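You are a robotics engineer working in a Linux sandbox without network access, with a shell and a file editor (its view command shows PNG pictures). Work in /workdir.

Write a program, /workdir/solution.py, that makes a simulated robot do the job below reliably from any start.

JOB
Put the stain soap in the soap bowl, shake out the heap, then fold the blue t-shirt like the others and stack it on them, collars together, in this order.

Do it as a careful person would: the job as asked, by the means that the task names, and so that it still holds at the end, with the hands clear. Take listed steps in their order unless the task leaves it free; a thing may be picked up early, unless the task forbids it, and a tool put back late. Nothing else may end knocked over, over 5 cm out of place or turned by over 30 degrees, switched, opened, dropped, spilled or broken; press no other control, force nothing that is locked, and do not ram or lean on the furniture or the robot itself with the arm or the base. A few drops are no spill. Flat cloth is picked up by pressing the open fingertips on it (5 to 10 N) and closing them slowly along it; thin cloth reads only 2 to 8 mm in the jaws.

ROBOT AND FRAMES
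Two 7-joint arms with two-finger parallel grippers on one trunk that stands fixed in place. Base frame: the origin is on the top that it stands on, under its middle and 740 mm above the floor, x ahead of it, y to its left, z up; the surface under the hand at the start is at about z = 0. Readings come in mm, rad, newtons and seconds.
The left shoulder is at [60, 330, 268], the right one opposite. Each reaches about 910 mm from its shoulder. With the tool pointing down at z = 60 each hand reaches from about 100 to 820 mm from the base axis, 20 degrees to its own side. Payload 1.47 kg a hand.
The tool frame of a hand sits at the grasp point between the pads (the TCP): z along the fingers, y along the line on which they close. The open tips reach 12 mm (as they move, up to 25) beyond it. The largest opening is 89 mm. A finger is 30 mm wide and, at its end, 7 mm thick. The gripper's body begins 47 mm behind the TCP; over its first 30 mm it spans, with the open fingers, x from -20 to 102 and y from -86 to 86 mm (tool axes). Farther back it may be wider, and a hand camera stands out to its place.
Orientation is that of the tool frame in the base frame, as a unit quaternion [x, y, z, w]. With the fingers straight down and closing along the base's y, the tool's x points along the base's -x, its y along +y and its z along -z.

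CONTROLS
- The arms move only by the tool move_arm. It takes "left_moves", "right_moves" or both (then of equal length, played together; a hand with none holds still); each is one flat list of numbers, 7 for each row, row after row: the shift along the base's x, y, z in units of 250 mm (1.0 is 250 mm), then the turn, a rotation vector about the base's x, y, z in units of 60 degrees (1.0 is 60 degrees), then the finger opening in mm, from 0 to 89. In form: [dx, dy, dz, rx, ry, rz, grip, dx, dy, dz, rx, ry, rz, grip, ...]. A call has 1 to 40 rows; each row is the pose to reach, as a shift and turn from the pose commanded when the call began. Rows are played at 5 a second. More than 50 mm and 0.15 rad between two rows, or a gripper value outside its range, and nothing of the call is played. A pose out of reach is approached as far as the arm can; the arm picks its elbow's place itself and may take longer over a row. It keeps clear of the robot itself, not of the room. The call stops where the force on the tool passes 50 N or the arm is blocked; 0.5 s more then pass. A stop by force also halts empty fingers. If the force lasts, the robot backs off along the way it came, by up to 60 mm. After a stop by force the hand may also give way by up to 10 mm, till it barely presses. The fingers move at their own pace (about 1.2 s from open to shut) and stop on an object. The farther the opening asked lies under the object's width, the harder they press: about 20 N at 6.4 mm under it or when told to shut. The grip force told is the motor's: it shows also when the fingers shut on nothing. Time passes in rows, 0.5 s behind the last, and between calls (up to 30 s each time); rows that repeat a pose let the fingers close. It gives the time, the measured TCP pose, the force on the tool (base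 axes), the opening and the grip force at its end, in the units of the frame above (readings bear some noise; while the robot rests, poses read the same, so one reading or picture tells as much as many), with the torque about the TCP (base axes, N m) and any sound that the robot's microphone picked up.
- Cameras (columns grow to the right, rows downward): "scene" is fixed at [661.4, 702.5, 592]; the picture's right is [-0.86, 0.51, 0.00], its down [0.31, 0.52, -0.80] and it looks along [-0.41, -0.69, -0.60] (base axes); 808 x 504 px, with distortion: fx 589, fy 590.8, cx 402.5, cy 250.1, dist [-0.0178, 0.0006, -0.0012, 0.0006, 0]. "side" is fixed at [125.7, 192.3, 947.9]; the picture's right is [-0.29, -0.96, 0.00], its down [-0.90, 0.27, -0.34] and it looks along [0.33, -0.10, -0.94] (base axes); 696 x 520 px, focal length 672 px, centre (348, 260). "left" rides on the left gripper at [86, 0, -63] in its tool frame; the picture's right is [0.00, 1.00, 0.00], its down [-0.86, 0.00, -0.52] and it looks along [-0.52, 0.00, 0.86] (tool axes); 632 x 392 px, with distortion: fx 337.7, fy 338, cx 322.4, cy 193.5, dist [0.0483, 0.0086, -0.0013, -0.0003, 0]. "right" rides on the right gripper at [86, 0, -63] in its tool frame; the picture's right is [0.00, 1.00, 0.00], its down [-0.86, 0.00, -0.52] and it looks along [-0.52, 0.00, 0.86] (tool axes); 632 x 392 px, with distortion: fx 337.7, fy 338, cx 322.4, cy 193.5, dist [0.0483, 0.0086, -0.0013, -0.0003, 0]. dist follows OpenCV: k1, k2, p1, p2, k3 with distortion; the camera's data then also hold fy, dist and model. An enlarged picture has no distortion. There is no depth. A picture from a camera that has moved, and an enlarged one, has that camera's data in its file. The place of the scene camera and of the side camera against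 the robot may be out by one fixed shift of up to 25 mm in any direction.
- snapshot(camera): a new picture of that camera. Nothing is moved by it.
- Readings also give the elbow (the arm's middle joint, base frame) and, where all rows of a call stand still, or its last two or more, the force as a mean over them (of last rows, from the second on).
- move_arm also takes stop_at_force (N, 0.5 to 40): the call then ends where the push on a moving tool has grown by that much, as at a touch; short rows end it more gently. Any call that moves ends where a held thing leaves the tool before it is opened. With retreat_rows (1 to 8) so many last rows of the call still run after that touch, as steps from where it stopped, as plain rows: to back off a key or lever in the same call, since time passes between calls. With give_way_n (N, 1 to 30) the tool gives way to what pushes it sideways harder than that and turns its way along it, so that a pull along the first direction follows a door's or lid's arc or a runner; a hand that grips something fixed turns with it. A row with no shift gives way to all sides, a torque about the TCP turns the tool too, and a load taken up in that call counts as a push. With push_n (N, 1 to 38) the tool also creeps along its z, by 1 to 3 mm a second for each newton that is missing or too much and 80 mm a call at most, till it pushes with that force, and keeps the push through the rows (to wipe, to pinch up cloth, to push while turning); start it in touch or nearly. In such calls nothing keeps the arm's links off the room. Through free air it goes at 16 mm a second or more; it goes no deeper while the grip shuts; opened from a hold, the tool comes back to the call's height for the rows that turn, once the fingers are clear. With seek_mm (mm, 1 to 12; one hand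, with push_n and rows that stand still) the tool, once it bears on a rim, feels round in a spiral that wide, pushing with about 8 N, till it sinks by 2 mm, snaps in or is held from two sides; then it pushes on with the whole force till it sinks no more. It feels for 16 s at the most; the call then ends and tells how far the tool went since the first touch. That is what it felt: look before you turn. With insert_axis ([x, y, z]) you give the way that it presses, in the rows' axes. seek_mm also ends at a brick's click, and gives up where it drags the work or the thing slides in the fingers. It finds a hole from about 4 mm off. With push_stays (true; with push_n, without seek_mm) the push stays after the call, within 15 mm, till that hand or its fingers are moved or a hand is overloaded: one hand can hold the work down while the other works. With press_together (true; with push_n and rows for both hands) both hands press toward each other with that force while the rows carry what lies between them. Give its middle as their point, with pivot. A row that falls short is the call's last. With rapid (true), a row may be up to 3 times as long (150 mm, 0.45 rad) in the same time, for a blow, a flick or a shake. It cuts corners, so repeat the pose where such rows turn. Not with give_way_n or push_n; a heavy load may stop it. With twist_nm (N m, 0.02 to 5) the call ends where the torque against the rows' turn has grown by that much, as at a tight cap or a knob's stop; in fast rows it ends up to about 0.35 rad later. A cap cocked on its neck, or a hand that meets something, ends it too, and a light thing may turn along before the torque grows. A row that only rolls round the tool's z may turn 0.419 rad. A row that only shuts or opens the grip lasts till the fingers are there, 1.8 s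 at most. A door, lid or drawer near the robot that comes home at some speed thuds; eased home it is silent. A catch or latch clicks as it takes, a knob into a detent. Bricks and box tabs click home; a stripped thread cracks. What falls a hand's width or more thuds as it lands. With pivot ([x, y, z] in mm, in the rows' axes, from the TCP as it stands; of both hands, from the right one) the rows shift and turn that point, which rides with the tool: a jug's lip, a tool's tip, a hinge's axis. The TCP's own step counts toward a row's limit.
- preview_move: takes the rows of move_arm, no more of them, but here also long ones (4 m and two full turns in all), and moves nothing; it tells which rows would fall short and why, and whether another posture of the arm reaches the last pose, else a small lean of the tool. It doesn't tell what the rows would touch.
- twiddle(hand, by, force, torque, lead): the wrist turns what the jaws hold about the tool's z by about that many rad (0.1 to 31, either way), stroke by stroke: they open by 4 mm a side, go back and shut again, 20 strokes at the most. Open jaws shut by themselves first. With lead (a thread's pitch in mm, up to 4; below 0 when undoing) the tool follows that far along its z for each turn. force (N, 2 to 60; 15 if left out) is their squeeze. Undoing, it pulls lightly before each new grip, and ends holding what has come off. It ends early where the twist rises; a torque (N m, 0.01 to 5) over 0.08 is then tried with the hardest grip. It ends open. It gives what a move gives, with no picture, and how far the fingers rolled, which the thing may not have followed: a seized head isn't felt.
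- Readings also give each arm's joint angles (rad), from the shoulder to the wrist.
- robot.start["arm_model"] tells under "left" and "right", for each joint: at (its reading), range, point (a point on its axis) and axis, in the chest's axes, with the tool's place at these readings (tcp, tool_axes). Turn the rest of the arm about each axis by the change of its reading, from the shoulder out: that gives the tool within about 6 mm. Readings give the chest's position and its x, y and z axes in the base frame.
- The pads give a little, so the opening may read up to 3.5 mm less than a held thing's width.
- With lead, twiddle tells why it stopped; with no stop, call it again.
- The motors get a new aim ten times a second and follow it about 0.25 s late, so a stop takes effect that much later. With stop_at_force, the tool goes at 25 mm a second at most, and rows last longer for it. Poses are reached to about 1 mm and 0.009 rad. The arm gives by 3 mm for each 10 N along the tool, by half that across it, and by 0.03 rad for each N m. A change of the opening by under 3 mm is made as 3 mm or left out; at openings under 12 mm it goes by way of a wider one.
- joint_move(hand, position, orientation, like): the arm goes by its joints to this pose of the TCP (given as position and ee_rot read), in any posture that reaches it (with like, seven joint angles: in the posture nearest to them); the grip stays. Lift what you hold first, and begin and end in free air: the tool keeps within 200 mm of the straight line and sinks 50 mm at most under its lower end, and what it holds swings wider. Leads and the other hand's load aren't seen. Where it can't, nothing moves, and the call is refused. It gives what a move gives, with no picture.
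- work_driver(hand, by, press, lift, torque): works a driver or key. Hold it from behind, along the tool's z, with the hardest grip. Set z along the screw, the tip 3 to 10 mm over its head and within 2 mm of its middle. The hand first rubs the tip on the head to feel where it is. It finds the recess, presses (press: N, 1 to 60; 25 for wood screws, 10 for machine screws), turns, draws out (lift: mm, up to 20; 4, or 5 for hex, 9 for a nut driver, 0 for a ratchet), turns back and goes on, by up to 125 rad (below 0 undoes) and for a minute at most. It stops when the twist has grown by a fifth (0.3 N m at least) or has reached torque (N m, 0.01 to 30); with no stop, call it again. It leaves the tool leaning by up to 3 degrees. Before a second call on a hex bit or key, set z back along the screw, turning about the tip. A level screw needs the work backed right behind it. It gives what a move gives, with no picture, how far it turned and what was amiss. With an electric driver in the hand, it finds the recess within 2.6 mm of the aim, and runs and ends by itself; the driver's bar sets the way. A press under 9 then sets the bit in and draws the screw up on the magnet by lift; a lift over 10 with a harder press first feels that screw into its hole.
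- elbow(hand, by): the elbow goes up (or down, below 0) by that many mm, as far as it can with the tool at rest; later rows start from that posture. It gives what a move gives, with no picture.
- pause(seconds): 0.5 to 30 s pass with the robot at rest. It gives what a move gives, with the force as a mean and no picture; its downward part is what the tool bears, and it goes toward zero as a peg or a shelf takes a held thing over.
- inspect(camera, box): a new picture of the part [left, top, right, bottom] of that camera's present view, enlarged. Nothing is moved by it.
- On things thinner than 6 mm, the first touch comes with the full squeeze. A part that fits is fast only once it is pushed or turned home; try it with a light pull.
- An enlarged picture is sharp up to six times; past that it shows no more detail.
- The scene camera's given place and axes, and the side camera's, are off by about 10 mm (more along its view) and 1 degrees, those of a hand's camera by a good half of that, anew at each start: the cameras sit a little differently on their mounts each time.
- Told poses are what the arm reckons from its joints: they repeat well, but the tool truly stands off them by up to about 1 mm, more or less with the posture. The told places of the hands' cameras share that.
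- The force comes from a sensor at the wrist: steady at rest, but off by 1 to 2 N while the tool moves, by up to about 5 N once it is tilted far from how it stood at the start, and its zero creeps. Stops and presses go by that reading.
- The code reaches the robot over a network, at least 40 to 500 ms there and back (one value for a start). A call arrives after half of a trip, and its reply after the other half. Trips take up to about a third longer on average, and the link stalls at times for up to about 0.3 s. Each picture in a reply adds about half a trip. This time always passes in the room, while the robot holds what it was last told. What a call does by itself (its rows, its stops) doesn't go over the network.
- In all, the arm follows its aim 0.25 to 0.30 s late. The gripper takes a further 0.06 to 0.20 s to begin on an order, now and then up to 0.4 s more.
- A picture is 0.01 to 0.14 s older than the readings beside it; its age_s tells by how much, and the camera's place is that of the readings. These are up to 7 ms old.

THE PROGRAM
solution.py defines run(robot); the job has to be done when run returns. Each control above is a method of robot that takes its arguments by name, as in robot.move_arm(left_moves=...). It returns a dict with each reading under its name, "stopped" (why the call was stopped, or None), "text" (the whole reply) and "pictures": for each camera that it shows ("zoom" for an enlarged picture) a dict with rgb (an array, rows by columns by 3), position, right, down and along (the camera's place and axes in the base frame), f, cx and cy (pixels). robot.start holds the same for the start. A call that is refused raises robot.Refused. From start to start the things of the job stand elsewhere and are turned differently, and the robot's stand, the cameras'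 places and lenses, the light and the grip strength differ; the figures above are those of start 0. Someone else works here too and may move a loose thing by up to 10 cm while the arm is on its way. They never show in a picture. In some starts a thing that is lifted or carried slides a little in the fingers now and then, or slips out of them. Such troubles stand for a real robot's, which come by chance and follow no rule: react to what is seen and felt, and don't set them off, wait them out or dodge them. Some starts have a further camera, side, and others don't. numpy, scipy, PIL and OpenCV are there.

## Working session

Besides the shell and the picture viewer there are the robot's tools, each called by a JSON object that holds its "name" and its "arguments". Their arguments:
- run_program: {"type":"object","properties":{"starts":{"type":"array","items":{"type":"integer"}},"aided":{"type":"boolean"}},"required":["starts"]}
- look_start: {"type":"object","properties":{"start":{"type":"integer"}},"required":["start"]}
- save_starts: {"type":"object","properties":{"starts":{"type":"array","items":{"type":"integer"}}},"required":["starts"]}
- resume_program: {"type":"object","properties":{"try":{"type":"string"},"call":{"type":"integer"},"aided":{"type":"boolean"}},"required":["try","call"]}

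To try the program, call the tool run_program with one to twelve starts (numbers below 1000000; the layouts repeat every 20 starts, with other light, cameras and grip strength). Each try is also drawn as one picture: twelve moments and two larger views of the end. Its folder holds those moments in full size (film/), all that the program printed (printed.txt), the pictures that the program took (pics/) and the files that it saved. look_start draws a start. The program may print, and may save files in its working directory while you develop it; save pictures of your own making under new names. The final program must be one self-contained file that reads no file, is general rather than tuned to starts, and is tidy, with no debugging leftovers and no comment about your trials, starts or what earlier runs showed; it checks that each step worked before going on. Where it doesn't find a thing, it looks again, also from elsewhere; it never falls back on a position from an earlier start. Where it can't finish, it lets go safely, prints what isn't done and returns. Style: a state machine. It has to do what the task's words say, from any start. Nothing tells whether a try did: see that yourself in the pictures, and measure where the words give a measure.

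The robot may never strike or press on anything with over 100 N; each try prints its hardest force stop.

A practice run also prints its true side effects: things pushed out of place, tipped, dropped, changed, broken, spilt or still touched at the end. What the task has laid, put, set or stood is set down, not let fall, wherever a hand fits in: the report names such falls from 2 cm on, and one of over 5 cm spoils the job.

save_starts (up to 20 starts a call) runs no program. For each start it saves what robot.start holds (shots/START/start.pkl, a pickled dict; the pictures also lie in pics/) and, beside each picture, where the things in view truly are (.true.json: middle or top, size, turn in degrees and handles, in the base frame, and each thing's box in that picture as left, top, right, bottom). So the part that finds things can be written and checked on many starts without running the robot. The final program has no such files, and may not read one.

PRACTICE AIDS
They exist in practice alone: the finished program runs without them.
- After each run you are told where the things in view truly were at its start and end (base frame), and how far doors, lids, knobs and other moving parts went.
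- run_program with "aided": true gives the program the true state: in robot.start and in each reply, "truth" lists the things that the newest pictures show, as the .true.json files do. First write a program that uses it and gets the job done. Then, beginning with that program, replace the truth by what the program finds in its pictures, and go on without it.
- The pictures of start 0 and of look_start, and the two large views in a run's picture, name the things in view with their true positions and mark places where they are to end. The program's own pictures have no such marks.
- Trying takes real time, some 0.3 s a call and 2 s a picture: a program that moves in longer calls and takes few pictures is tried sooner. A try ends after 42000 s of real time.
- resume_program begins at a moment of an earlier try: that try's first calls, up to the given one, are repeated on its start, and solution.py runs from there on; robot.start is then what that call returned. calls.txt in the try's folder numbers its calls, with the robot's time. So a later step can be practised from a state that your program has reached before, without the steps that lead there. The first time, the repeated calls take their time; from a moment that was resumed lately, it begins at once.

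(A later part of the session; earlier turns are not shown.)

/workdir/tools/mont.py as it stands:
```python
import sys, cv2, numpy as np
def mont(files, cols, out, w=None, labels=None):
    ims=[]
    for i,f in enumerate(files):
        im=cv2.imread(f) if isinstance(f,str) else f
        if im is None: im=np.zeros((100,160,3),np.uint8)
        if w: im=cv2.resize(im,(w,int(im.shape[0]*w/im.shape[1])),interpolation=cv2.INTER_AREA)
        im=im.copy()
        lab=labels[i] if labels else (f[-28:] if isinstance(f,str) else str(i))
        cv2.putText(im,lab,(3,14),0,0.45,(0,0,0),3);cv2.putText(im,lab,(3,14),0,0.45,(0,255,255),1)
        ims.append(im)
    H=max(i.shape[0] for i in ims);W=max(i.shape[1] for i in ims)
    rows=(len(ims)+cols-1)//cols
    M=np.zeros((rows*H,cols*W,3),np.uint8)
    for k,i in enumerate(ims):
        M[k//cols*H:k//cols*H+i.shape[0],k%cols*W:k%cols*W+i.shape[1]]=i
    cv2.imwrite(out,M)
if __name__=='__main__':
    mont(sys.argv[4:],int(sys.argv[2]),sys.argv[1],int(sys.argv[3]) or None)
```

```bash
cd /workdir; ls; ls dev tools runs | head -100; wc -l dev/* tools/*; cat dev/lib1.py
```

```text
dev
pics
runs
shots
solution.py
start0
tools
view
dev:
e1.py
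e2.py
e3.py
kin.py
lib0.py
lib1.py

runs:
002_start0
003_start12
004_start10
004_start13
004_start17
004_start19
004_start6
004_start9
005_start119
005_start139
005_start159
005_start179
005_start19
005_start199
005_start219
005_start239
005_start39
005_start59
005_start79
005_start99
006_start119
006_start139
006_start159
006_start179
006_start19
006_start199
006_start219
006_start239
006_start39
006_start59
006_start79
006_start99

tools:
fake.py
geo.py
mont.py
   11 dev/e1.py
   29 dev/e2.py
   64 dev/e3.py
   27 dev/kin.py
   75 dev/lib0.py
  104 dev/lib1.py
   50 tools/fake.py
   13 tools/geo.py
   19 tools/mont.py
  392 total
import time, pickle, os, traceback
import numpy as np, cv2
from scipy.spatial.transform import Rotation as Rot
START = int(os.getcwd().split('start')[-1].split('_')[0]) if '_start' in os.getcwd() else 0
LOG = open('log.txt', 'a') if '_start' in os.getcwd() else None
def log(*a): print(*a, file=LOG, flush=True)
DOWN = Rot.from_quat([1, 0, 0, 0])
def hand(yaw=0., pitch=0., spin=0.):
    """fingers swung by pitch towards the heading yaw; camera on the far side / on top, spun ccw from above"""
    return Rot.from_euler('z', yaw, degrees=True) * Rot.from_euler('y', -pitch, degrees=True) * Rot.from_euler('z', spin, degrees=True) * DOWN
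CAMAX = np.array([[0, 1, 0], [-.855, 0, -.519], [-.519, 0, .855]]).T
def look_at(pos, target, up):
    a = np.array(target, float) - pos; a /= np.linalg.norm(a)
    d = -np.array(up, float); d -= a * (a @ d); d /= np.linalg.norm(d)
    R = Rot.from_matrix(np.array([np.cross(d, a), d, a]).T @ CAMAX.T)
    return np.array(pos, float) - R.apply([86, 0, -63]), R
H = ('left', 'right'); OTHER = {'left': 'right', 'right': 'left'}; SG = {'left': 1, 'right': -1}
class Abort(Exception): pass
class Rig:
    def __init__(s, robot):
        s.r = robot; s.last = robot.start; s.n = 0; s.truth = robot.start.get('truth')
        s.grip = {h: 89. if s.last[h + '_opening'] > 80 else (0. if s.last[h + '_opening'] < 15 else s.last[h + '_opening']) for h in H}
        s.cmd = {h: s.meas(h) for h in H}
    def meas(s, h): return np.array(s.last[h + '_position'], float), Rot.from_quat(s.last[h + '_ee_rot'])
    def pos(s, h): return s.cmd[h][0].copy()
    def rot(s, h): return s.cmd[h][1]
    def rows(s, h, poses):
        p0, r0 = s.cmd[h]; out = []
        for p, r, g in poses:
            out += list((p - p0) / 250) + list((r * r0.inv()).as_rotvec() / (np.pi / 3)) + [float(g)]
        return [float(v) for v in out]
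    def play(s, plan, **kw):
        n = max(len(v) for v in plan.values())
        plan = {h: v + [v[-1]] * (n - len(v)) for h, v in plan.items()}
        k = (n + 39) // 40; per = (n + k - 1) // k
        for i in range(0, n, per):
            t = time.time()
            s.last = s.r.move_arm(**{h + '_moves': s.rows(h, v[i:i + per]) for h, v in plan.items()}, **kw)
            note = ''
            for h, v in plan.items():
                p, r, s.grip[h] = v[i:i + per][-1]; m = s.meas(h)
                if s.last['stopped'] or np.linalg.norm(m[0] - p) > 12 or (m[1] * r.inv()).magnitude() > .06:
                    s.cmd[h] = m; note += ' SHORT %s %.0f %.2f' % (h, np.linalg.norm(m[0] - p), (m[1] * r.inv()).magnitude())
                    if not s.last['stopped']: log([l for l in s.last['text'].split('\n') if 'reach' in l])
                else: s.cmd[h] = (p, r)
            s.log('move%d' % len(v[i:i + per]) + note, t)
            if note and 'held thing' not in str(s.last['stopped']): raise Abort()
            if s.last['stopped']: break
        return s.last
    def log(s, what, t):
        L = s.last; s.n += 1
        log(s.n, what, 't', L['time_s'], 'real %.0f' % (time.time() - t), 'L', np.round(L['left_position']).tolist(), L['left_opening'], L['left_force'], 'R', np.round(L['right_position']).tolist(), L['right_opening'], L['right_force'], L['stopped'] or '', '| q', L['left_joint angles'], L['right_joint angles'])
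    def go(s, step=48., turn=0.145, hold=0, left=None, right=None, **kw):
        W = {h: (w if isinstance(w, list) else [w]) for h, w in (('left', left), ('right', right)) if w is not None}
        cur = {h: (s.pos(h), s.rot(h), s.grip[h]) for h in W}; plan = {h: [] for h in W}
        for k in range(max(len(w) for w in W.values())):
            nxt = {}
            for h, w in W.items():
                p, r, g = (tuple(w[min(k, len(w) - 1)]) + (None, None))[:3]
                nxt[h] = (cur[h][0] if p is None else np.array(p, float), cur[h][1] if r is None else r, cur[h][2] if g is None else g)
            n = max(1, *[int(np.ceil(max(np.linalg.norm(nxt[h][0] - cur[h][0]) / step, (nxt[h][1] * cur[h][1].inv()).magnitude() / turn))) for h in W])
            for h in W:
                dv = (nxt[h][1] * cur[h][1].inv()).as_rotvec()
                for i in range(1, n + 1):
                    a = i / n
                    plan[h].append((cur[h][0] + a * (nxt[h][0] - cur[h][0]), Rot.from_rotvec(a * dv) * cur[h][1], nxt[h][2]))
            cur = nxt
        for h in W: plan[h] += [plan[h][-1]] * hold
        if step > 50 or turn > .15: kw['rapid'] = True
        return s.play(plan, **kw)
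    def snap(s, c):
        if c not in s.r.start['pictures'] and c == 'side': return None
        t = time.time(); r = s.r.snapshot(camera=c); s.n += 1
        b = thing(r.get('truth') or [], 'blue')
        if b: s.blue = b
        log(s.n, 'snap', c, 'real %.0f' % (time.time() - t), b and {k: b[k] for k in ('own_corners', 'neck', 'lies_open', 'top_z')})
        return r['pictures'][c]
    def jmove(s, h, p, R, like=None):
        t = time.time()
        if like is None:
            az = np.arctan2(p[1] - 330 * SG[h], p[0] - 60)
            like = [-az * SG[h], 0, 0, 1.7, 0, 1.4, 0]
        s.last = s.r.joint_move(hand=h, position=[float(v) for v in p], orientation=[float(v) for v in R.as_quat()], like=[float(v) for v in like])
        s.cmd[h] = (np.array(p, float), R); s.log('joint', t)
def thing(T, name):
    for t in T:
        if name in t['name']: return t
def wrap(a, n=180): return (a + n / 2) % n - n / 2
def soap(g):
    T = g.r.start['truth']; s = thing(T, 'soap'); b = [t for t in T if t['name'] == 'bowl'][0]['top']
    h = 'right'; b = [300, -600]; c = np.array(s['centre']); R = hand(wrap(s['yaw']))
    g.go(**{h: [([c[0], c[1], 220], R, 66)], OTHER[h]: ([480, 330, 330], hand())}, step=120, turn=.4)
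    g.go(**{h: [([c[0], c[1], 28],), (None, None, 36)]})
    g.go(**{h: [([c[0], c[1], 200],), ([b[0], b[1], 150], hand())]}, step=100, turn=.4)
    g.go(**{h: [([b[0], b[1], 29],), (None, None, 58), ([b[0], b[1], 170],), ([420, -380, 250],)]})
def pinch(g, w=45, z=23., **T):
    """T: hand -> (xy, R)"""
    g.go(**{h: ([p[0], p[1], 170], R, w) for h, (p, R) in T.items()}, step=120, turn=.4)
    g.go(**{h: [([p[0], p[1], 45],), ([p[0], p[1], z],), (None,), (None, None, 0)] for h, (p, R) in T.items()})
def shake(g, hs, d=(0, 0, -70), n=3):
    g.play({h: [(g.pos(h) + np.array(d) * k, g.rot(h), 0) for k in (1, 0) * n + (0,)] for h in hs}, rapid=True)
def top(g, x=400, y=40):
    g.go(left=([x + 20, y + 130, 620], hand(0, 31), 89), right=([x, -350, 450], hand(0, 31), 89), step=130, turn=.4)
    g.snap('left'); g.snap('scene')
```

```bash
cd /workdir; cat dev/e3.py; cat dev/kin.py; cat tools/fake.py; cat tools/geo.py; cat /tmp/t.py
```

```text
def viewer(g, h, p):
    o = OTHER[h]
    return look_at([430, p[1] - 520 * SG[h], 460], [p[0], p[1], 470], [1, 0, 0])
def hang(g, h, sh=True):
    p = g.pos(h); top_ = np.array([450, 70 * SG[h], 800])
    q, R = viewer(g, h, top_)
    g.go(**{h: [([p[0], p[1], max(300, p[2])], hand(-30 * SG[h], 30) if p[2] < 200 and p[2] < 60 else None), (top_, hand(-35 * SG[h], 90))], OTHER[h]: [([400, -420 * SG[h], 400], hand(0, 60), 89), (q, R)]}, step=90, turn=.4)
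    g.snap(OTHER[h])
    if sh:
        shake(g, [h]); g.go(**{h: (None,)}, hold=4); g.snap(OTHER[h]); g.snap(OTHER[h])
def airgrab(g, o, c):
    c = np.array(c, float) + [0, 0, 15]; R = hand(-70 * SG[o], 80 if c[2] > 140 else 55); z = R.apply([0, 0, 1])
    g.go(**{o: (c - 130 * z, R, 89)}, step=130, turn=.4); g.snap(o)
    g.go(**{o: [(c + 5 * z,), (None, None, 0)]}, step=40); g.snap(o)
def lay1(g):
    g.go(left=[([480, -60, 640], hand(-40, 80)), ([480, 150, 250], hand(-30, 45)), ([480, 400, 60], hand(-10, 0)), (None, None, 60), ([480, 400, 200],)], right=([380, -450, 420], hand(0, 50)), step=80, turn=.3)
def two(g, d, fling=False, y0=20):
    P = lambda x, z, pit: dict(left=([x, y0 + d / 2, z], hand(-10, pit)), right=([x, y0 - d / 2, z], hand(10, pit)))
    def seq(L): return {h: [P(*a)[h] for a in L] for h in H}
    g.go(**seq([(480, 640, 70)]), step=80, turn=.3); g.snap('scene')
    shake(g, H); g.snap('scene'); g.snap('left')
    if fling:
        g.go(**seq([(380, 600, 60), (660, 600, 70), (640, 400, 60), (400, 150, 20), (260 if d < 420 else 320, 60, 0)]), step=148, turn=.44)
    else:
        g.go(**seq([(660, 600, 70), (640, 400, 55), (450, 130, 20), (240 if d < 420 else 320, 50, 0)]), step=70, turn=.3)
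    g.go(**{h: [(None, None, 60), (g.pos(h) + [0, 0, 130],)] for h in H})
def run(robot):
    g = Rig(robot)
    try: main(g, robot)
    except Abort: print('abort')
def main(g, robot):
    k = START // 20
    g.jmove('right', [380, -300, 300], hand(0, 0)); g.jmove('left', [480, 330, 330], hand(0, 0))
    soap(g)
    b = thing(robot.start['truth'], 'blue'); c = np.array(b['centre']); oc = np.array(b['own_corners']); nk = np.array(b['neck'])
    def at(p, inset=12, tilt=0):
        d = (p - c)[:2]; d /= np.linalg.norm(d); a = np.degrees(np.arctan2(d[1], d[0]))
        return p[:2] - inset * d, hand(wrap(a))
    if k in (0, 1, 2, 3, 6, 7, 8):
        if k == 3:
            g.go(left=([c[0], c[1] - 10, 200], hand(), 45), step=120); g.go(left=[([c[0], c[1] - 10, 100],), (None, None, 0)])
        else: pinch(g, left=at({0: nk, 1: oc[2], 2: oc[0], 6: oc[0], 7: oc[2], 8: nk}[k], 0 if k in (2, 6) else 12))
        hang(g, 'left')
        oc = np.array(g.blue['own_corners'])
        if k < 4: lay1(g)
        elif k == 6:
            airgrab(g, 'right', oc[1]); two(g, 330)
        elif k == 7:
            airgrab(g, 'right', oc[oc[:, 2].argmin()]); two(g, 560)
        elif k == 8:
            i = oc[:2, 2].argmin(); airgrab(g, 'right', oc[i])
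            g.go(right=(g.pos('right') + [0, -100, 100],), left=([450, 150, 560], hand(-35, 70)), step=90, turn=.3)
            g.go(left=(None, None, 89)); hang(g, 'right')
            airgrab(g, 'left', np.array(g.blue['own_corners'])[1 - i]); two(g, 330, True)
    else:
        a, b_ = {4: (oc[2], oc[3]), 5: (oc[2], oc[3]), 9: (oc[2], oc[0]), 10: (nk, oc[0]), 11: (nk, oc[3])}[k]
        pa, Ra = at(a); pb, Rb = at(b_, 0 if k in (9, 10) else 12)
        pinch(g, left=(pa, Ra))
        g.go(left=([pa[0] - 20, pa[1] + 90, 70], hand(-90, 35, 90)), step=48)
        g.snap('scene'); oc = np.array(g.blue['own_corners']); c = np.array(g.blue['centre'])
        pb, Rb = at(oc[0] if k in (9, 10) else oc[3], 5)
        pinch(g, right=(pb, Rb))
        two(g, {4: 480, 5: 480, 9: 380, 10: 440, 11: 260}[k], k == 5)
    top(g)
class Chain:
    def __init__(s, model, chest):
        s.at = np.array(model['at']); s.lim = np.array(model['range']); s.pt = np.array(model['point']) + chest
        s.ax = np.array(model['axis']); s.ax /= np.linalg.norm(s.ax, axis=1)[:, None]
        s.tcp = np.array(model['tcp']) + chest; s.R0 = Rot.from_matrix(np.array(model['tool_axes']).T).as_matrix()
    def fk(s, q):
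        R = np.eye(3); t = np.zeros(3); P = []; A = []
        for i in range(7):
            P.append(R @ s.pt[i] + t); A.append(R @ s.ax[i])
            Ri = cv2.Rodrigues(s.ax[i] * (q[i] - s.at[i]))[0]
            t = t + R @ (s.pt[i] - Ri @ s.pt[i]); R = R @ Ri
        return R @ s.tcp + t, R @ s.R0, np.array(P), np.array(A)
    def ik(s, q, p, R, it=30):
        q = np.array(q, float)
        for k in range(it):
            t, M, P, A = s.fk(q)
            e = np.r_[(p - t) / 300, cv2.Rodrigues(R @ M.T)[0].ravel()]
            if np.abs(e).max() < 1e-3: break
            J = np.vstack([np.cross(A, t - P).T / 300, A.T])
            w = np.ones(7)
            for _ in range(2):
                dq = w * (J.T @ np.linalg.solve((J * w) @ J.T + 1e-3 * np.eye(6), e))
                bad = (q + dq < s.lim[:, 0]) | (q + dq > s.lim[:, 1])
                if not bad.any(): break
                w[bad] = 0
            q = np.clip(q + dq * min(1, .3 / max(np.abs(dq).max(), 1e-9)), s.lim[:, 0], s.lim[:, 1])
        return q, np.linalg.norm(e[:3]) * 300, np.linalg.norm(e[3:])
"""Kinematics-only stand-in for the robot, to catch code errors and unreachable poses."""
import pickle, json, glob, numpy as np, cv2, sys
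from scipy.spatial.transform import Rotation as Rot
exec(open('/workdir/dev/kin.py').read())
class Fake:
    class Refused(Exception): pass
    def __init__(s, n):
        s.start = pickle.load(open(f'/workdir/shots/{n%20}/start.pkl', 'rb')); T = {}
        for f in glob.glob(f'/workdir/shots/{n%20}/pics/*.true.json'):
            for t in json.load(open(f))['things']: T[t['name']] = t
        s.start['truth'] = list(T.values()); s.st = dict(s.start); s.t = 0
        s.C = {h: Chain(s.start['arm_model'][h], np.array(s.start['chest position'])) for h in ('left', 'right')}
        s.q = {h: s.C[h].at.copy() for h in s.C}
    def rep(s):
        for h in s.C:
            p, R = s.C[h].fk(s.q[h])[:2]; s.st[h + '_position'] = p.tolist(); s.st[h + '_ee_rot'] = Rot.from_matrix(R).as_quat().tolist(); s.st[h + '_joint angles'] = s.q[h].tolist()
        s.st['time_s'] = round(s.t, 1); s.st['text'] = ''
        return dict(s.st)
    def joint_move(s, hand, position, orientation, like):
        s.q[hand], e, a = s.C[hand].ik(like, np.array(position), Rot.from_quat(orientation).as_matrix(), 100); s.t += 4
        return s.rep()
    def balls(s, h):
        t, R, P, A = s.C[h].fk(s.q[h]); out = []
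        def seg(a, b, r, n): out.extend(np.r_[a + (b - a) * k, r] for k in np.linspace(0, 1, n))
        seg(P[0] - [0, 0, 230], P[0], 60, 4); seg(P[0], P[2], 62, 6); seg(P[3], P[4], 55, 8); seg(P[4], P[6], 50, 3); seg(P[6], t - 75 * R[:, 2], 46, 3)
        seg(t - 62 * R[:, 2] - 55 * R[:, 1], t - 62 * R[:, 2] + 55 * R[:, 1], 28, 4); seg(t - 30 * R[:, 2], t + 10 * R[:, 2], 18, 3); seg(t + R @ [86, 0, -70], t + R @ [86, 0, -70], 24, 1)
        return np.array(out)
    def move_arm(s, left_moves=None, right_moves=None, rapid=False, **kw):
        M = {h: np.array(m).reshape(-1, 7) for h, m in (('left', left_moves), ('right', right_moves)) if m is not None}
        Z = {h: s.C[h].fk(s.q[h])[:2] for h in M}; prev = {h: (np.zeros(3), Rot.identity()) for h in M}
        n = len(list(M.values())[0]); s.calls = getattr(s, 'calls', 0) + 1
        for i in range(n):
            for h in M:
                r = M[h][i]; p0, R0 = Z[h]; pp, pr = prev[h]
                dR = Rot.from_rotvec(r[3:6] * np.pi / 3); k = 3 if rapid else 1
                assert np.linalg.norm(r[:3] * 250 - pp) <= 50 * k and (dR * pr.inv()).magnitude() <= .15 * k
                pp = r[:3] * 250; prev[h] = pp, dR; q0 = s.q[h]
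                s.q[h], e, a = s.C[h].ik(s.q[h], p0 + pp, dR.as_matrix() @ R0)
                if e > 2 or a > .02 or np.abs(s.q[h] - q0).max() > .9: print('   !! ', s.calls, h, 'row', i, (p0 + pp).round(), round(e), round(a, 2), s.q[h].round(2))
                s.st[h + '_opening'] = r[6]
            a, b = s.balls('left'), s.balls('right')
            D = np.linalg.norm(a[:, None, :3] - b[None, :, :3], axis=2) - a[:, None, 3] - b[None, :, 3]
            if D.min() < 25: print('   near', s.calls, i, D.min().round(), np.unravel_index(D.argmin(), D.shape))
            for h, x in (('left', a), ('right', b)):
                z = (x[4:24, 2] - x[4:24, 3])
                if z.min() < 50: print('   low', s.calls, h, i, z.min().round(), z.argmin() + 4)
        s.t += n * .2 + .6
        return s.rep()
    def snapshot(s, camera): return s.start
    def pause(s, seconds): s.t += seconds; return s.rep()
import numpy as np, cv2
def project(cam,P):
    P=np.asarray(P,float); d=P-np.asarray(cam['position'])
    z=d@np.asarray(cam['along']); z=np.where(z<1,1e-3,z)
    x=d@np.asarray(cam['right'])/z; y=d@np.asarray(cam['down'])/z
    if cam.get('dist') is not None:
        k1,k2,p1,p2,k3=cam['dist']; r2=np.minimum(x*x+y*y,3); s=1+k1*r2+k2*r2*r2+k3*r2**3
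        x,y=x*s+2*p1*x*y+p2*(r2+2*x*x),y*s+p1*(r2+2*y*y)+2*p2*x*y
    return np.stack([cam['f']*x+cam['cx'],cam.get('fy',cam['f'])*y+cam['cy']],-1)
def ortho(cam,z=0,x0=-200,x1=1100,y0=-1000,y1=900,s=3.):
    X,Y=np.meshgrid(np.arange(x1,x0,-s),np.arange(y1,y0,-s),indexing='ij')
    uv=project(cam,np.stack([X,Y,X*0+z],-1)).astype(np.float32)
    return cv2.remap(cam['rgb'],uv[...,0],uv[...,1],cv2.INTER_LINEAR)
import sys; sys.path.insert(0,'tools'); from fake import *
src=open('solution.py').read()
for k in range(12):
    G={}; exec(src,G); G['START']=19+20*k; G['log']=lambda *a:None
    f=Fake(19); print('k',k)
    if k in(6,7,8):
        b=[t for t in f.start['truth'] if 'blue' in t['name']][0]
        import copy; s2=copy.deepcopy(f.start); [t for t in s2['truth'] if 'blue' in t['name']][0]['own_corners']=[[450,50,250],[450,50,420],[450,50,150],[450,50,300]]
        f.snapshot=lambda camera:s2
    G['run'](f); print(f.t)
```

```bash
cd /workdir; ls view | head -80; ls runs/006_start239 runs/006_start239/pics runs/006_start239/film; cat runs/006_start239/log.txt | cut -c1-260; cat shots/19/pics/*scene.true.json | head -c 3000
```

```text
a.jpg
b.jpg
runs/006_start239:
calls.txt
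film
film.png
log.txt
pics
printed.txt
solution.py

runs/006_start239/film:
00_0s.png
01_7s.png
02_13s.png
03_19s.png
04_24s.png
05_30s.png
06_30s.png
07_32s.png
08_35s.png
09_43s.png
10_45s.png
11_45s.png

runs/006_start239/pics:
000_left.json
000_left.png
000_right.json
000_right.png
000_scene.json
000_scene.png
000_side.json
000_side.png
013_scene.json
013_scene.png
018_scene.json
018_scene.png
020_scene.json
020_scene.png
021_left.json
021_left.png
026_left.json
026_left.png
027_scene.json
027_scene.png
1 joint t 3.4 real 10 L [400.0, 233.0, 273.0] 88.8 [0.1, 0.1, 0.0] R [380.0, -300.0, 300.0] 88.8 [0.0, 0.2, 0.1]  | q [1.407, -0.733, -0.864, 2.283, -0.541, 1.412, -2.356] [-0.431, -0.595, 0.4, 2.325, 0.229, 1.381, -0.14]
2 joint t 6.8 real 10 L [480.0, 330.0, 330.0] 88.8 [-0.1, 0.0, -0.1] R [380.0, -300.0, 300.0] 88.8 [0.0, 0.1, 0.1]  | q [0.019, -0.201, -0.017, 1.962, -0.005, 1.381, 0.003] [-0.431, -0.595, 0.4, 2.325, 0.229, 1.381, -0.14]
3 move4 t 8.4 real 5 L [480.0, 330.0, 330.0] 88.8 [-0.1, -0.1, 0.1] R [493.0, -156.0, 220.0] 66.0 [-0.1, 0.1, 0.0]  | q [0.021, -0.202, -0.017, 1.963, -0.005, 1.381, 0.002] [-0.129, 0.0, 0.511, 2.065, 0.0, 1.077, -1.176]
4 move5 t 11.0 real 10 L [480.0, 330.0, 330.0] 88.8 [-0.1, -0.1, -0.1] R [493.0, -156.0, 28.0] 44.9 [-0.3, 0.0, 0.1]  | q [0.021, -0.201, -0.017, 1.962, -0.005, 1.381, 0.002] [-0.094, 0.379, 0.464, 2.25, -0.307, 0.571, -0.955]
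5 move7 t 13.2 real 11 L [480.0, 330.0, 330.0] 88.8 [0.0, 0.0, -0.2] R [299.0, -600.0, 150.0] 44.9 [0.0, 0.3, -0.9]  | q [0.021, -0.201, -0.017, 1.962, -0.005, 1.381, 0.002] [-0.845, -0.258, 0.0, 2.55, -0.003, 0.848, -0.838]
6 move13 t 17.5 real 15 L [480.0, 330.0, 330.0] 88.8 [0.1, 0.1, 0.0] R [420.0, -381.0, 250.0] 58.4 [-0.3, 0.0, 0.1]  | q [0.021, -0.201, -0.017, 1.962, -0.005, 1.381, 0.002] [-0.572, -0.405, 0.38, 2.346, 0.159, 1.178, -0.279]
7 move3 t 19.2 real 5 L [408.0, 52.0, 170.0] 45.2 [0.1, 0.0, 0.0] R [420.0, -381.0, 250.0] 58.4 [-0.2, 0.0, -0.1]  | q [0.316, -0.01, 0.356, 2.227, 0.007, 0.925, 0.3] [-0.572, -0.407, 0.38, 2.347, 0.159, 1.176, -0.279]
8 move6 t 22.6 real 174 L [411.0, 49.0, 30.0] 7.3 [-0.2, -0.2, 10.9] R [420.0, -382.0, 250.0] 58.4 [-0.2, 0.0, -0.1]  | q [0.354, 0.302, 0.309, 2.332, -0.183, 0.518, 0.438] [-0.572, -0.407, 0.379, 2.347, 0.159, 1.176, -0.279]
9 move5 t 24.2 real 131 L [388.0, 141.0, 70.0] 5.9 [0.0, 0.1, -0.4] R [420.0, -381.0, 250.0] 58.4 [-0.3, 0.1, -0.3]  | q [-0.246, -0.016, 0.557, 2.646, 1.154, 0.648, -0.689] [-0.607, -0.412, 0.408, 2.347, 0.173, 1.18, -0.293]
10 snap scene real 7 {'own_corners': [[568.0, 21.0, 2.0], [464.0, 39.0, 6.0], [466.0, 163.0, 1.0], [511.0, -28.0, 3.0]], 'neck': [372.0, 125.0, 41.0], 'lies_open': 0.2, 'top_z': 100.0}
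11 move4 t 26.9 real 213 L [388.0, 142.0, 70.0] 5.9 [0.1, -0.2, -0.3] R [510.0, -24.0, 170.0] 45.2 [-0.2, 0.2, -0.2]  | q [-0.244, -0.012, 0.555, 2.644, 1.148, 0.648, -0.686] [-0.045, 0.386, 0.731, 1.82, -0.295, 1.047, 2.135]
12 move6 t 30.1 real 404 L [388.0, 142.0, 70.0] 5.9 [0.1, -0.3, -0.5] R [512.0, -21.0, 30.0] 7.3 [0.0, 0.9, 9.6]  | q [-0.244, -0.012, 0.555, 2.644, 1.148, 0.648, -0.686] [0.054, 0.627, 0.59, 1.915, -0.504, 0.737, 2.265]
13 move8 t 32.4 real 199 L [478.0, 146.0, 642.0] 5.0 [-0.5, -5.2, -1.1] R [478.0, -108.0, 642.0] 6.9 [1.5, 3.7, -2.7]  | q [-0.525, -0.834, 0.581, 2.014, 0.698, 0.648, -0.272] [0.323, -0.562, 0.182, 1.988, -0.466, 0.576, 0.597]
14 snap scene real 8 {'own_corners': [[517.0, -119.0, 348.0], [513.0, 85.0, 368.0], [484.0, 156.0, 570.0], [512.0, -108.0, 639.0]], 'neck': [497.0, 121.0, 588.0], 'lies_open': 0.13, 'top_z': 669.0}
15 move7 t 34.5 real 142 L [478.0, 146.0, 642.0] 5.0 [-0.5, -5.0, -0.9] R [478.0, -109.0, 643.0] 6.9 [1.2, 3.6, -2.1]  | q [-0.522, -0.834, 0.581, 2.016, 0.693, 0.641, -0.267] [0.307, -0.567, 0.192, 1.991, -0.454, 0.567, 0.59]
16 snap scene real 7 {'own_corners': [[515.0, -122.0, 346.0], [502.0, 96.0, 362.0], [480.0, 145.0, 570.0], [512.0, -108.0, 639.0]], 'neck': [497.0, 121.0, 588.0], 'lies_open': 0.12, 'top_z': 670.0}
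17 snap left real 10 {'own_corners': [[515.0, -122.0, 346.0], [499.0, 95.0, 362.0], [480.0, 146.0, 570.0], [512.0, -108.0, 639.0]], 'neck': [497.0, 121.0, 588.0], 'lies_open': 0.12, 'top_z': 670.0}
18 move15 t 38.8 real 323 L [243.0, 145.0, 53.0] 5.0 [-0.7, -6.6, -0.2] R [244.0, -107.0, 54.0] 7.3 [0.8, 6.5, -0.1]  | q [0.031, -0.517, 0.951, 2.951, 0.745, 0.628, 0.106] [0.632, -0.262, 0.291, 2.902, 0.155, 0.471, 0.604]
19 move4 t 43.0 real 88 L [240.0, 151.0, 180.0] 59.7 [0.2, 0.0, -0.1] R [241.0, -110.0, 181.0] 59.7 [-0.2, 0.1, -0.2]  | q [0.077, -0.922, 0.639, 2.777, 0.531, 1.225, 0.131] [0.641, -0.623, 0.232, 2.721, 0.157, 1.035, 0.572]
20 move4 t 45.1 real 5 L [419.0, 170.0, 620.0] 88.8 [0.3, 0.0, 0.0] R [400.0, -350.0, 450.0] 88.8 [-0.3, -1.2, -0.8]  | q [-0.321, -0.436, 0.52, 1.401, 0.103, 1.588, 0.244] [0.349, -0.869, -0.229, 2.272, -0.272, 1.19, 0.185]
21 snap left real 1 {'own_corners': [[499.0, -182.0, 12.0], [529.0, 83.0, 1.0], [333.0, 174.0, 1.0], [233.0, -121.0, 10.0]], 'neck': [203.0, 128.0, 2.0], 'lies_open': 0.59, 'top_z': 60.0}
22 snap scene real 2 {'own_corners': [[499.0, -182.0, 12.0], [529.0, 83.0, 1.0], [333.0, 174.0, 1.0], [233.0, -121.0, 10.0]], 'neck': [203.0, 128.0, 2.0], 'lies_open': 0.59, 'top_z': 60.0}
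{"time_s": 0.0, "things": [{"name": "stain soap", "centre": [493.0, -156.0, 13.0], "size": [70.0, 45.0, 25.0], "yaw": 89.0, "tilt": 0, "foot_top_z": [0.0, 25.0], "box": [232, 342, 278, 372]}, {"name": "bowl", "top": [220.0, 365.0, 5.0], "size": [78.0, 78.0], "yaw": -169.0}, {"name": "blue painting t-shirt", "centre": [496.0, 17.0, 35.0], "corners": [[470.0, -72.0, 10.0], [613.0, -34.0, 4.0], [509.0, 121.0, 6.0], [385.0, 65.0, 7.0]], "top_z": 128.0, "own_corners": [[576.0, 25.0, 2.0], [504.0, -4.0, 1.0], [465.0, 113.0, 1.0], [566.0, -46.0, 3.0]], "lies_open": 0.17, "neck": [397.0, 56.0, 2.0], "box": [301, 299, 421, 425]}, {"name": "soap bowl", "centre": [220.0, 365.0, 18.0], "size": [128.0, 125.0, 35.0], "yaw": -169.0, "tilt": 0, "foot_top_z": [0.0, 35.0], "box": [514, 234, 580, 286]}, {"name": "folded red t-shirt", "centre": [509.0, -409.0, 31.0], "size": [215.0, 244.0, 21.0], "yaw": 77.0, "tilt": 0, "foot_top_z": [21.0, 41.0], "box": [18, 291, 188, 414]}, {"name": "folded yellow t-shirt", "centre": [503.0, -397.0, 10.0], "size": [215.0, 244.0, 21.0], "yaw": 76.0, "tilt": 0, "foot_top_z": [-2.0, 22.0], "box": [25, 322, 193, 420]}]}
```

View /workdir/start0/pics/000_scene.png

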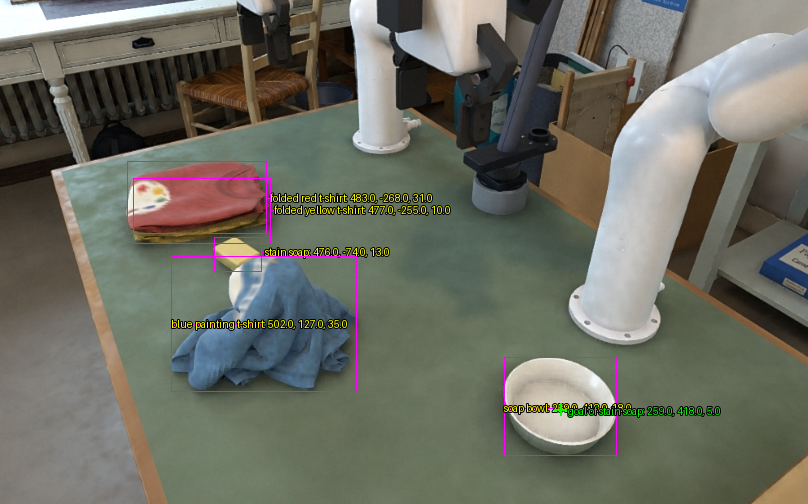

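```bash
cd /workdir; python3 tools/mont.py view/a.jpg 3 632 runs/006_start239/pics/013_scene.png runs/006_start239/pics/018_scene.png runs/006_start239/pics/020_scene.png runs/006_start239/pics/021_left.png runs/006_start239/pics/026_left.png runs/006_start239/pics/027_scene.png; ls runs/004_start19/pics runs/004_start6/pics; python3 tools/mont.py view/b.jpg 3 632 $(for s in 6 9 10 13 17 19; do ls runs/004_start$s/pics/*left.png | sed -n 2p; done)
```

```text
runs/004_start19/pics:
000_left.json
000_left.png
000_right.json
000_right.png
000_scene.json
000_scene.png
000_side.json
000_side.png
030_right.json
030_right.png

runs/004_start6/pics:
000_left.json
000_left.png
000_right.json
000_right.png
000_scene.json
000_scene.png
000_side.json
000_side.png
005_left.json
005_left.png
006_right.json
006_right.png
007_zoom.json
007_zoom.png
008_zoom.json
008_zoom.png
009_zoom.json
009_zoom.png
011_left.json
011_left.png
012_right.json
012_right.png
```

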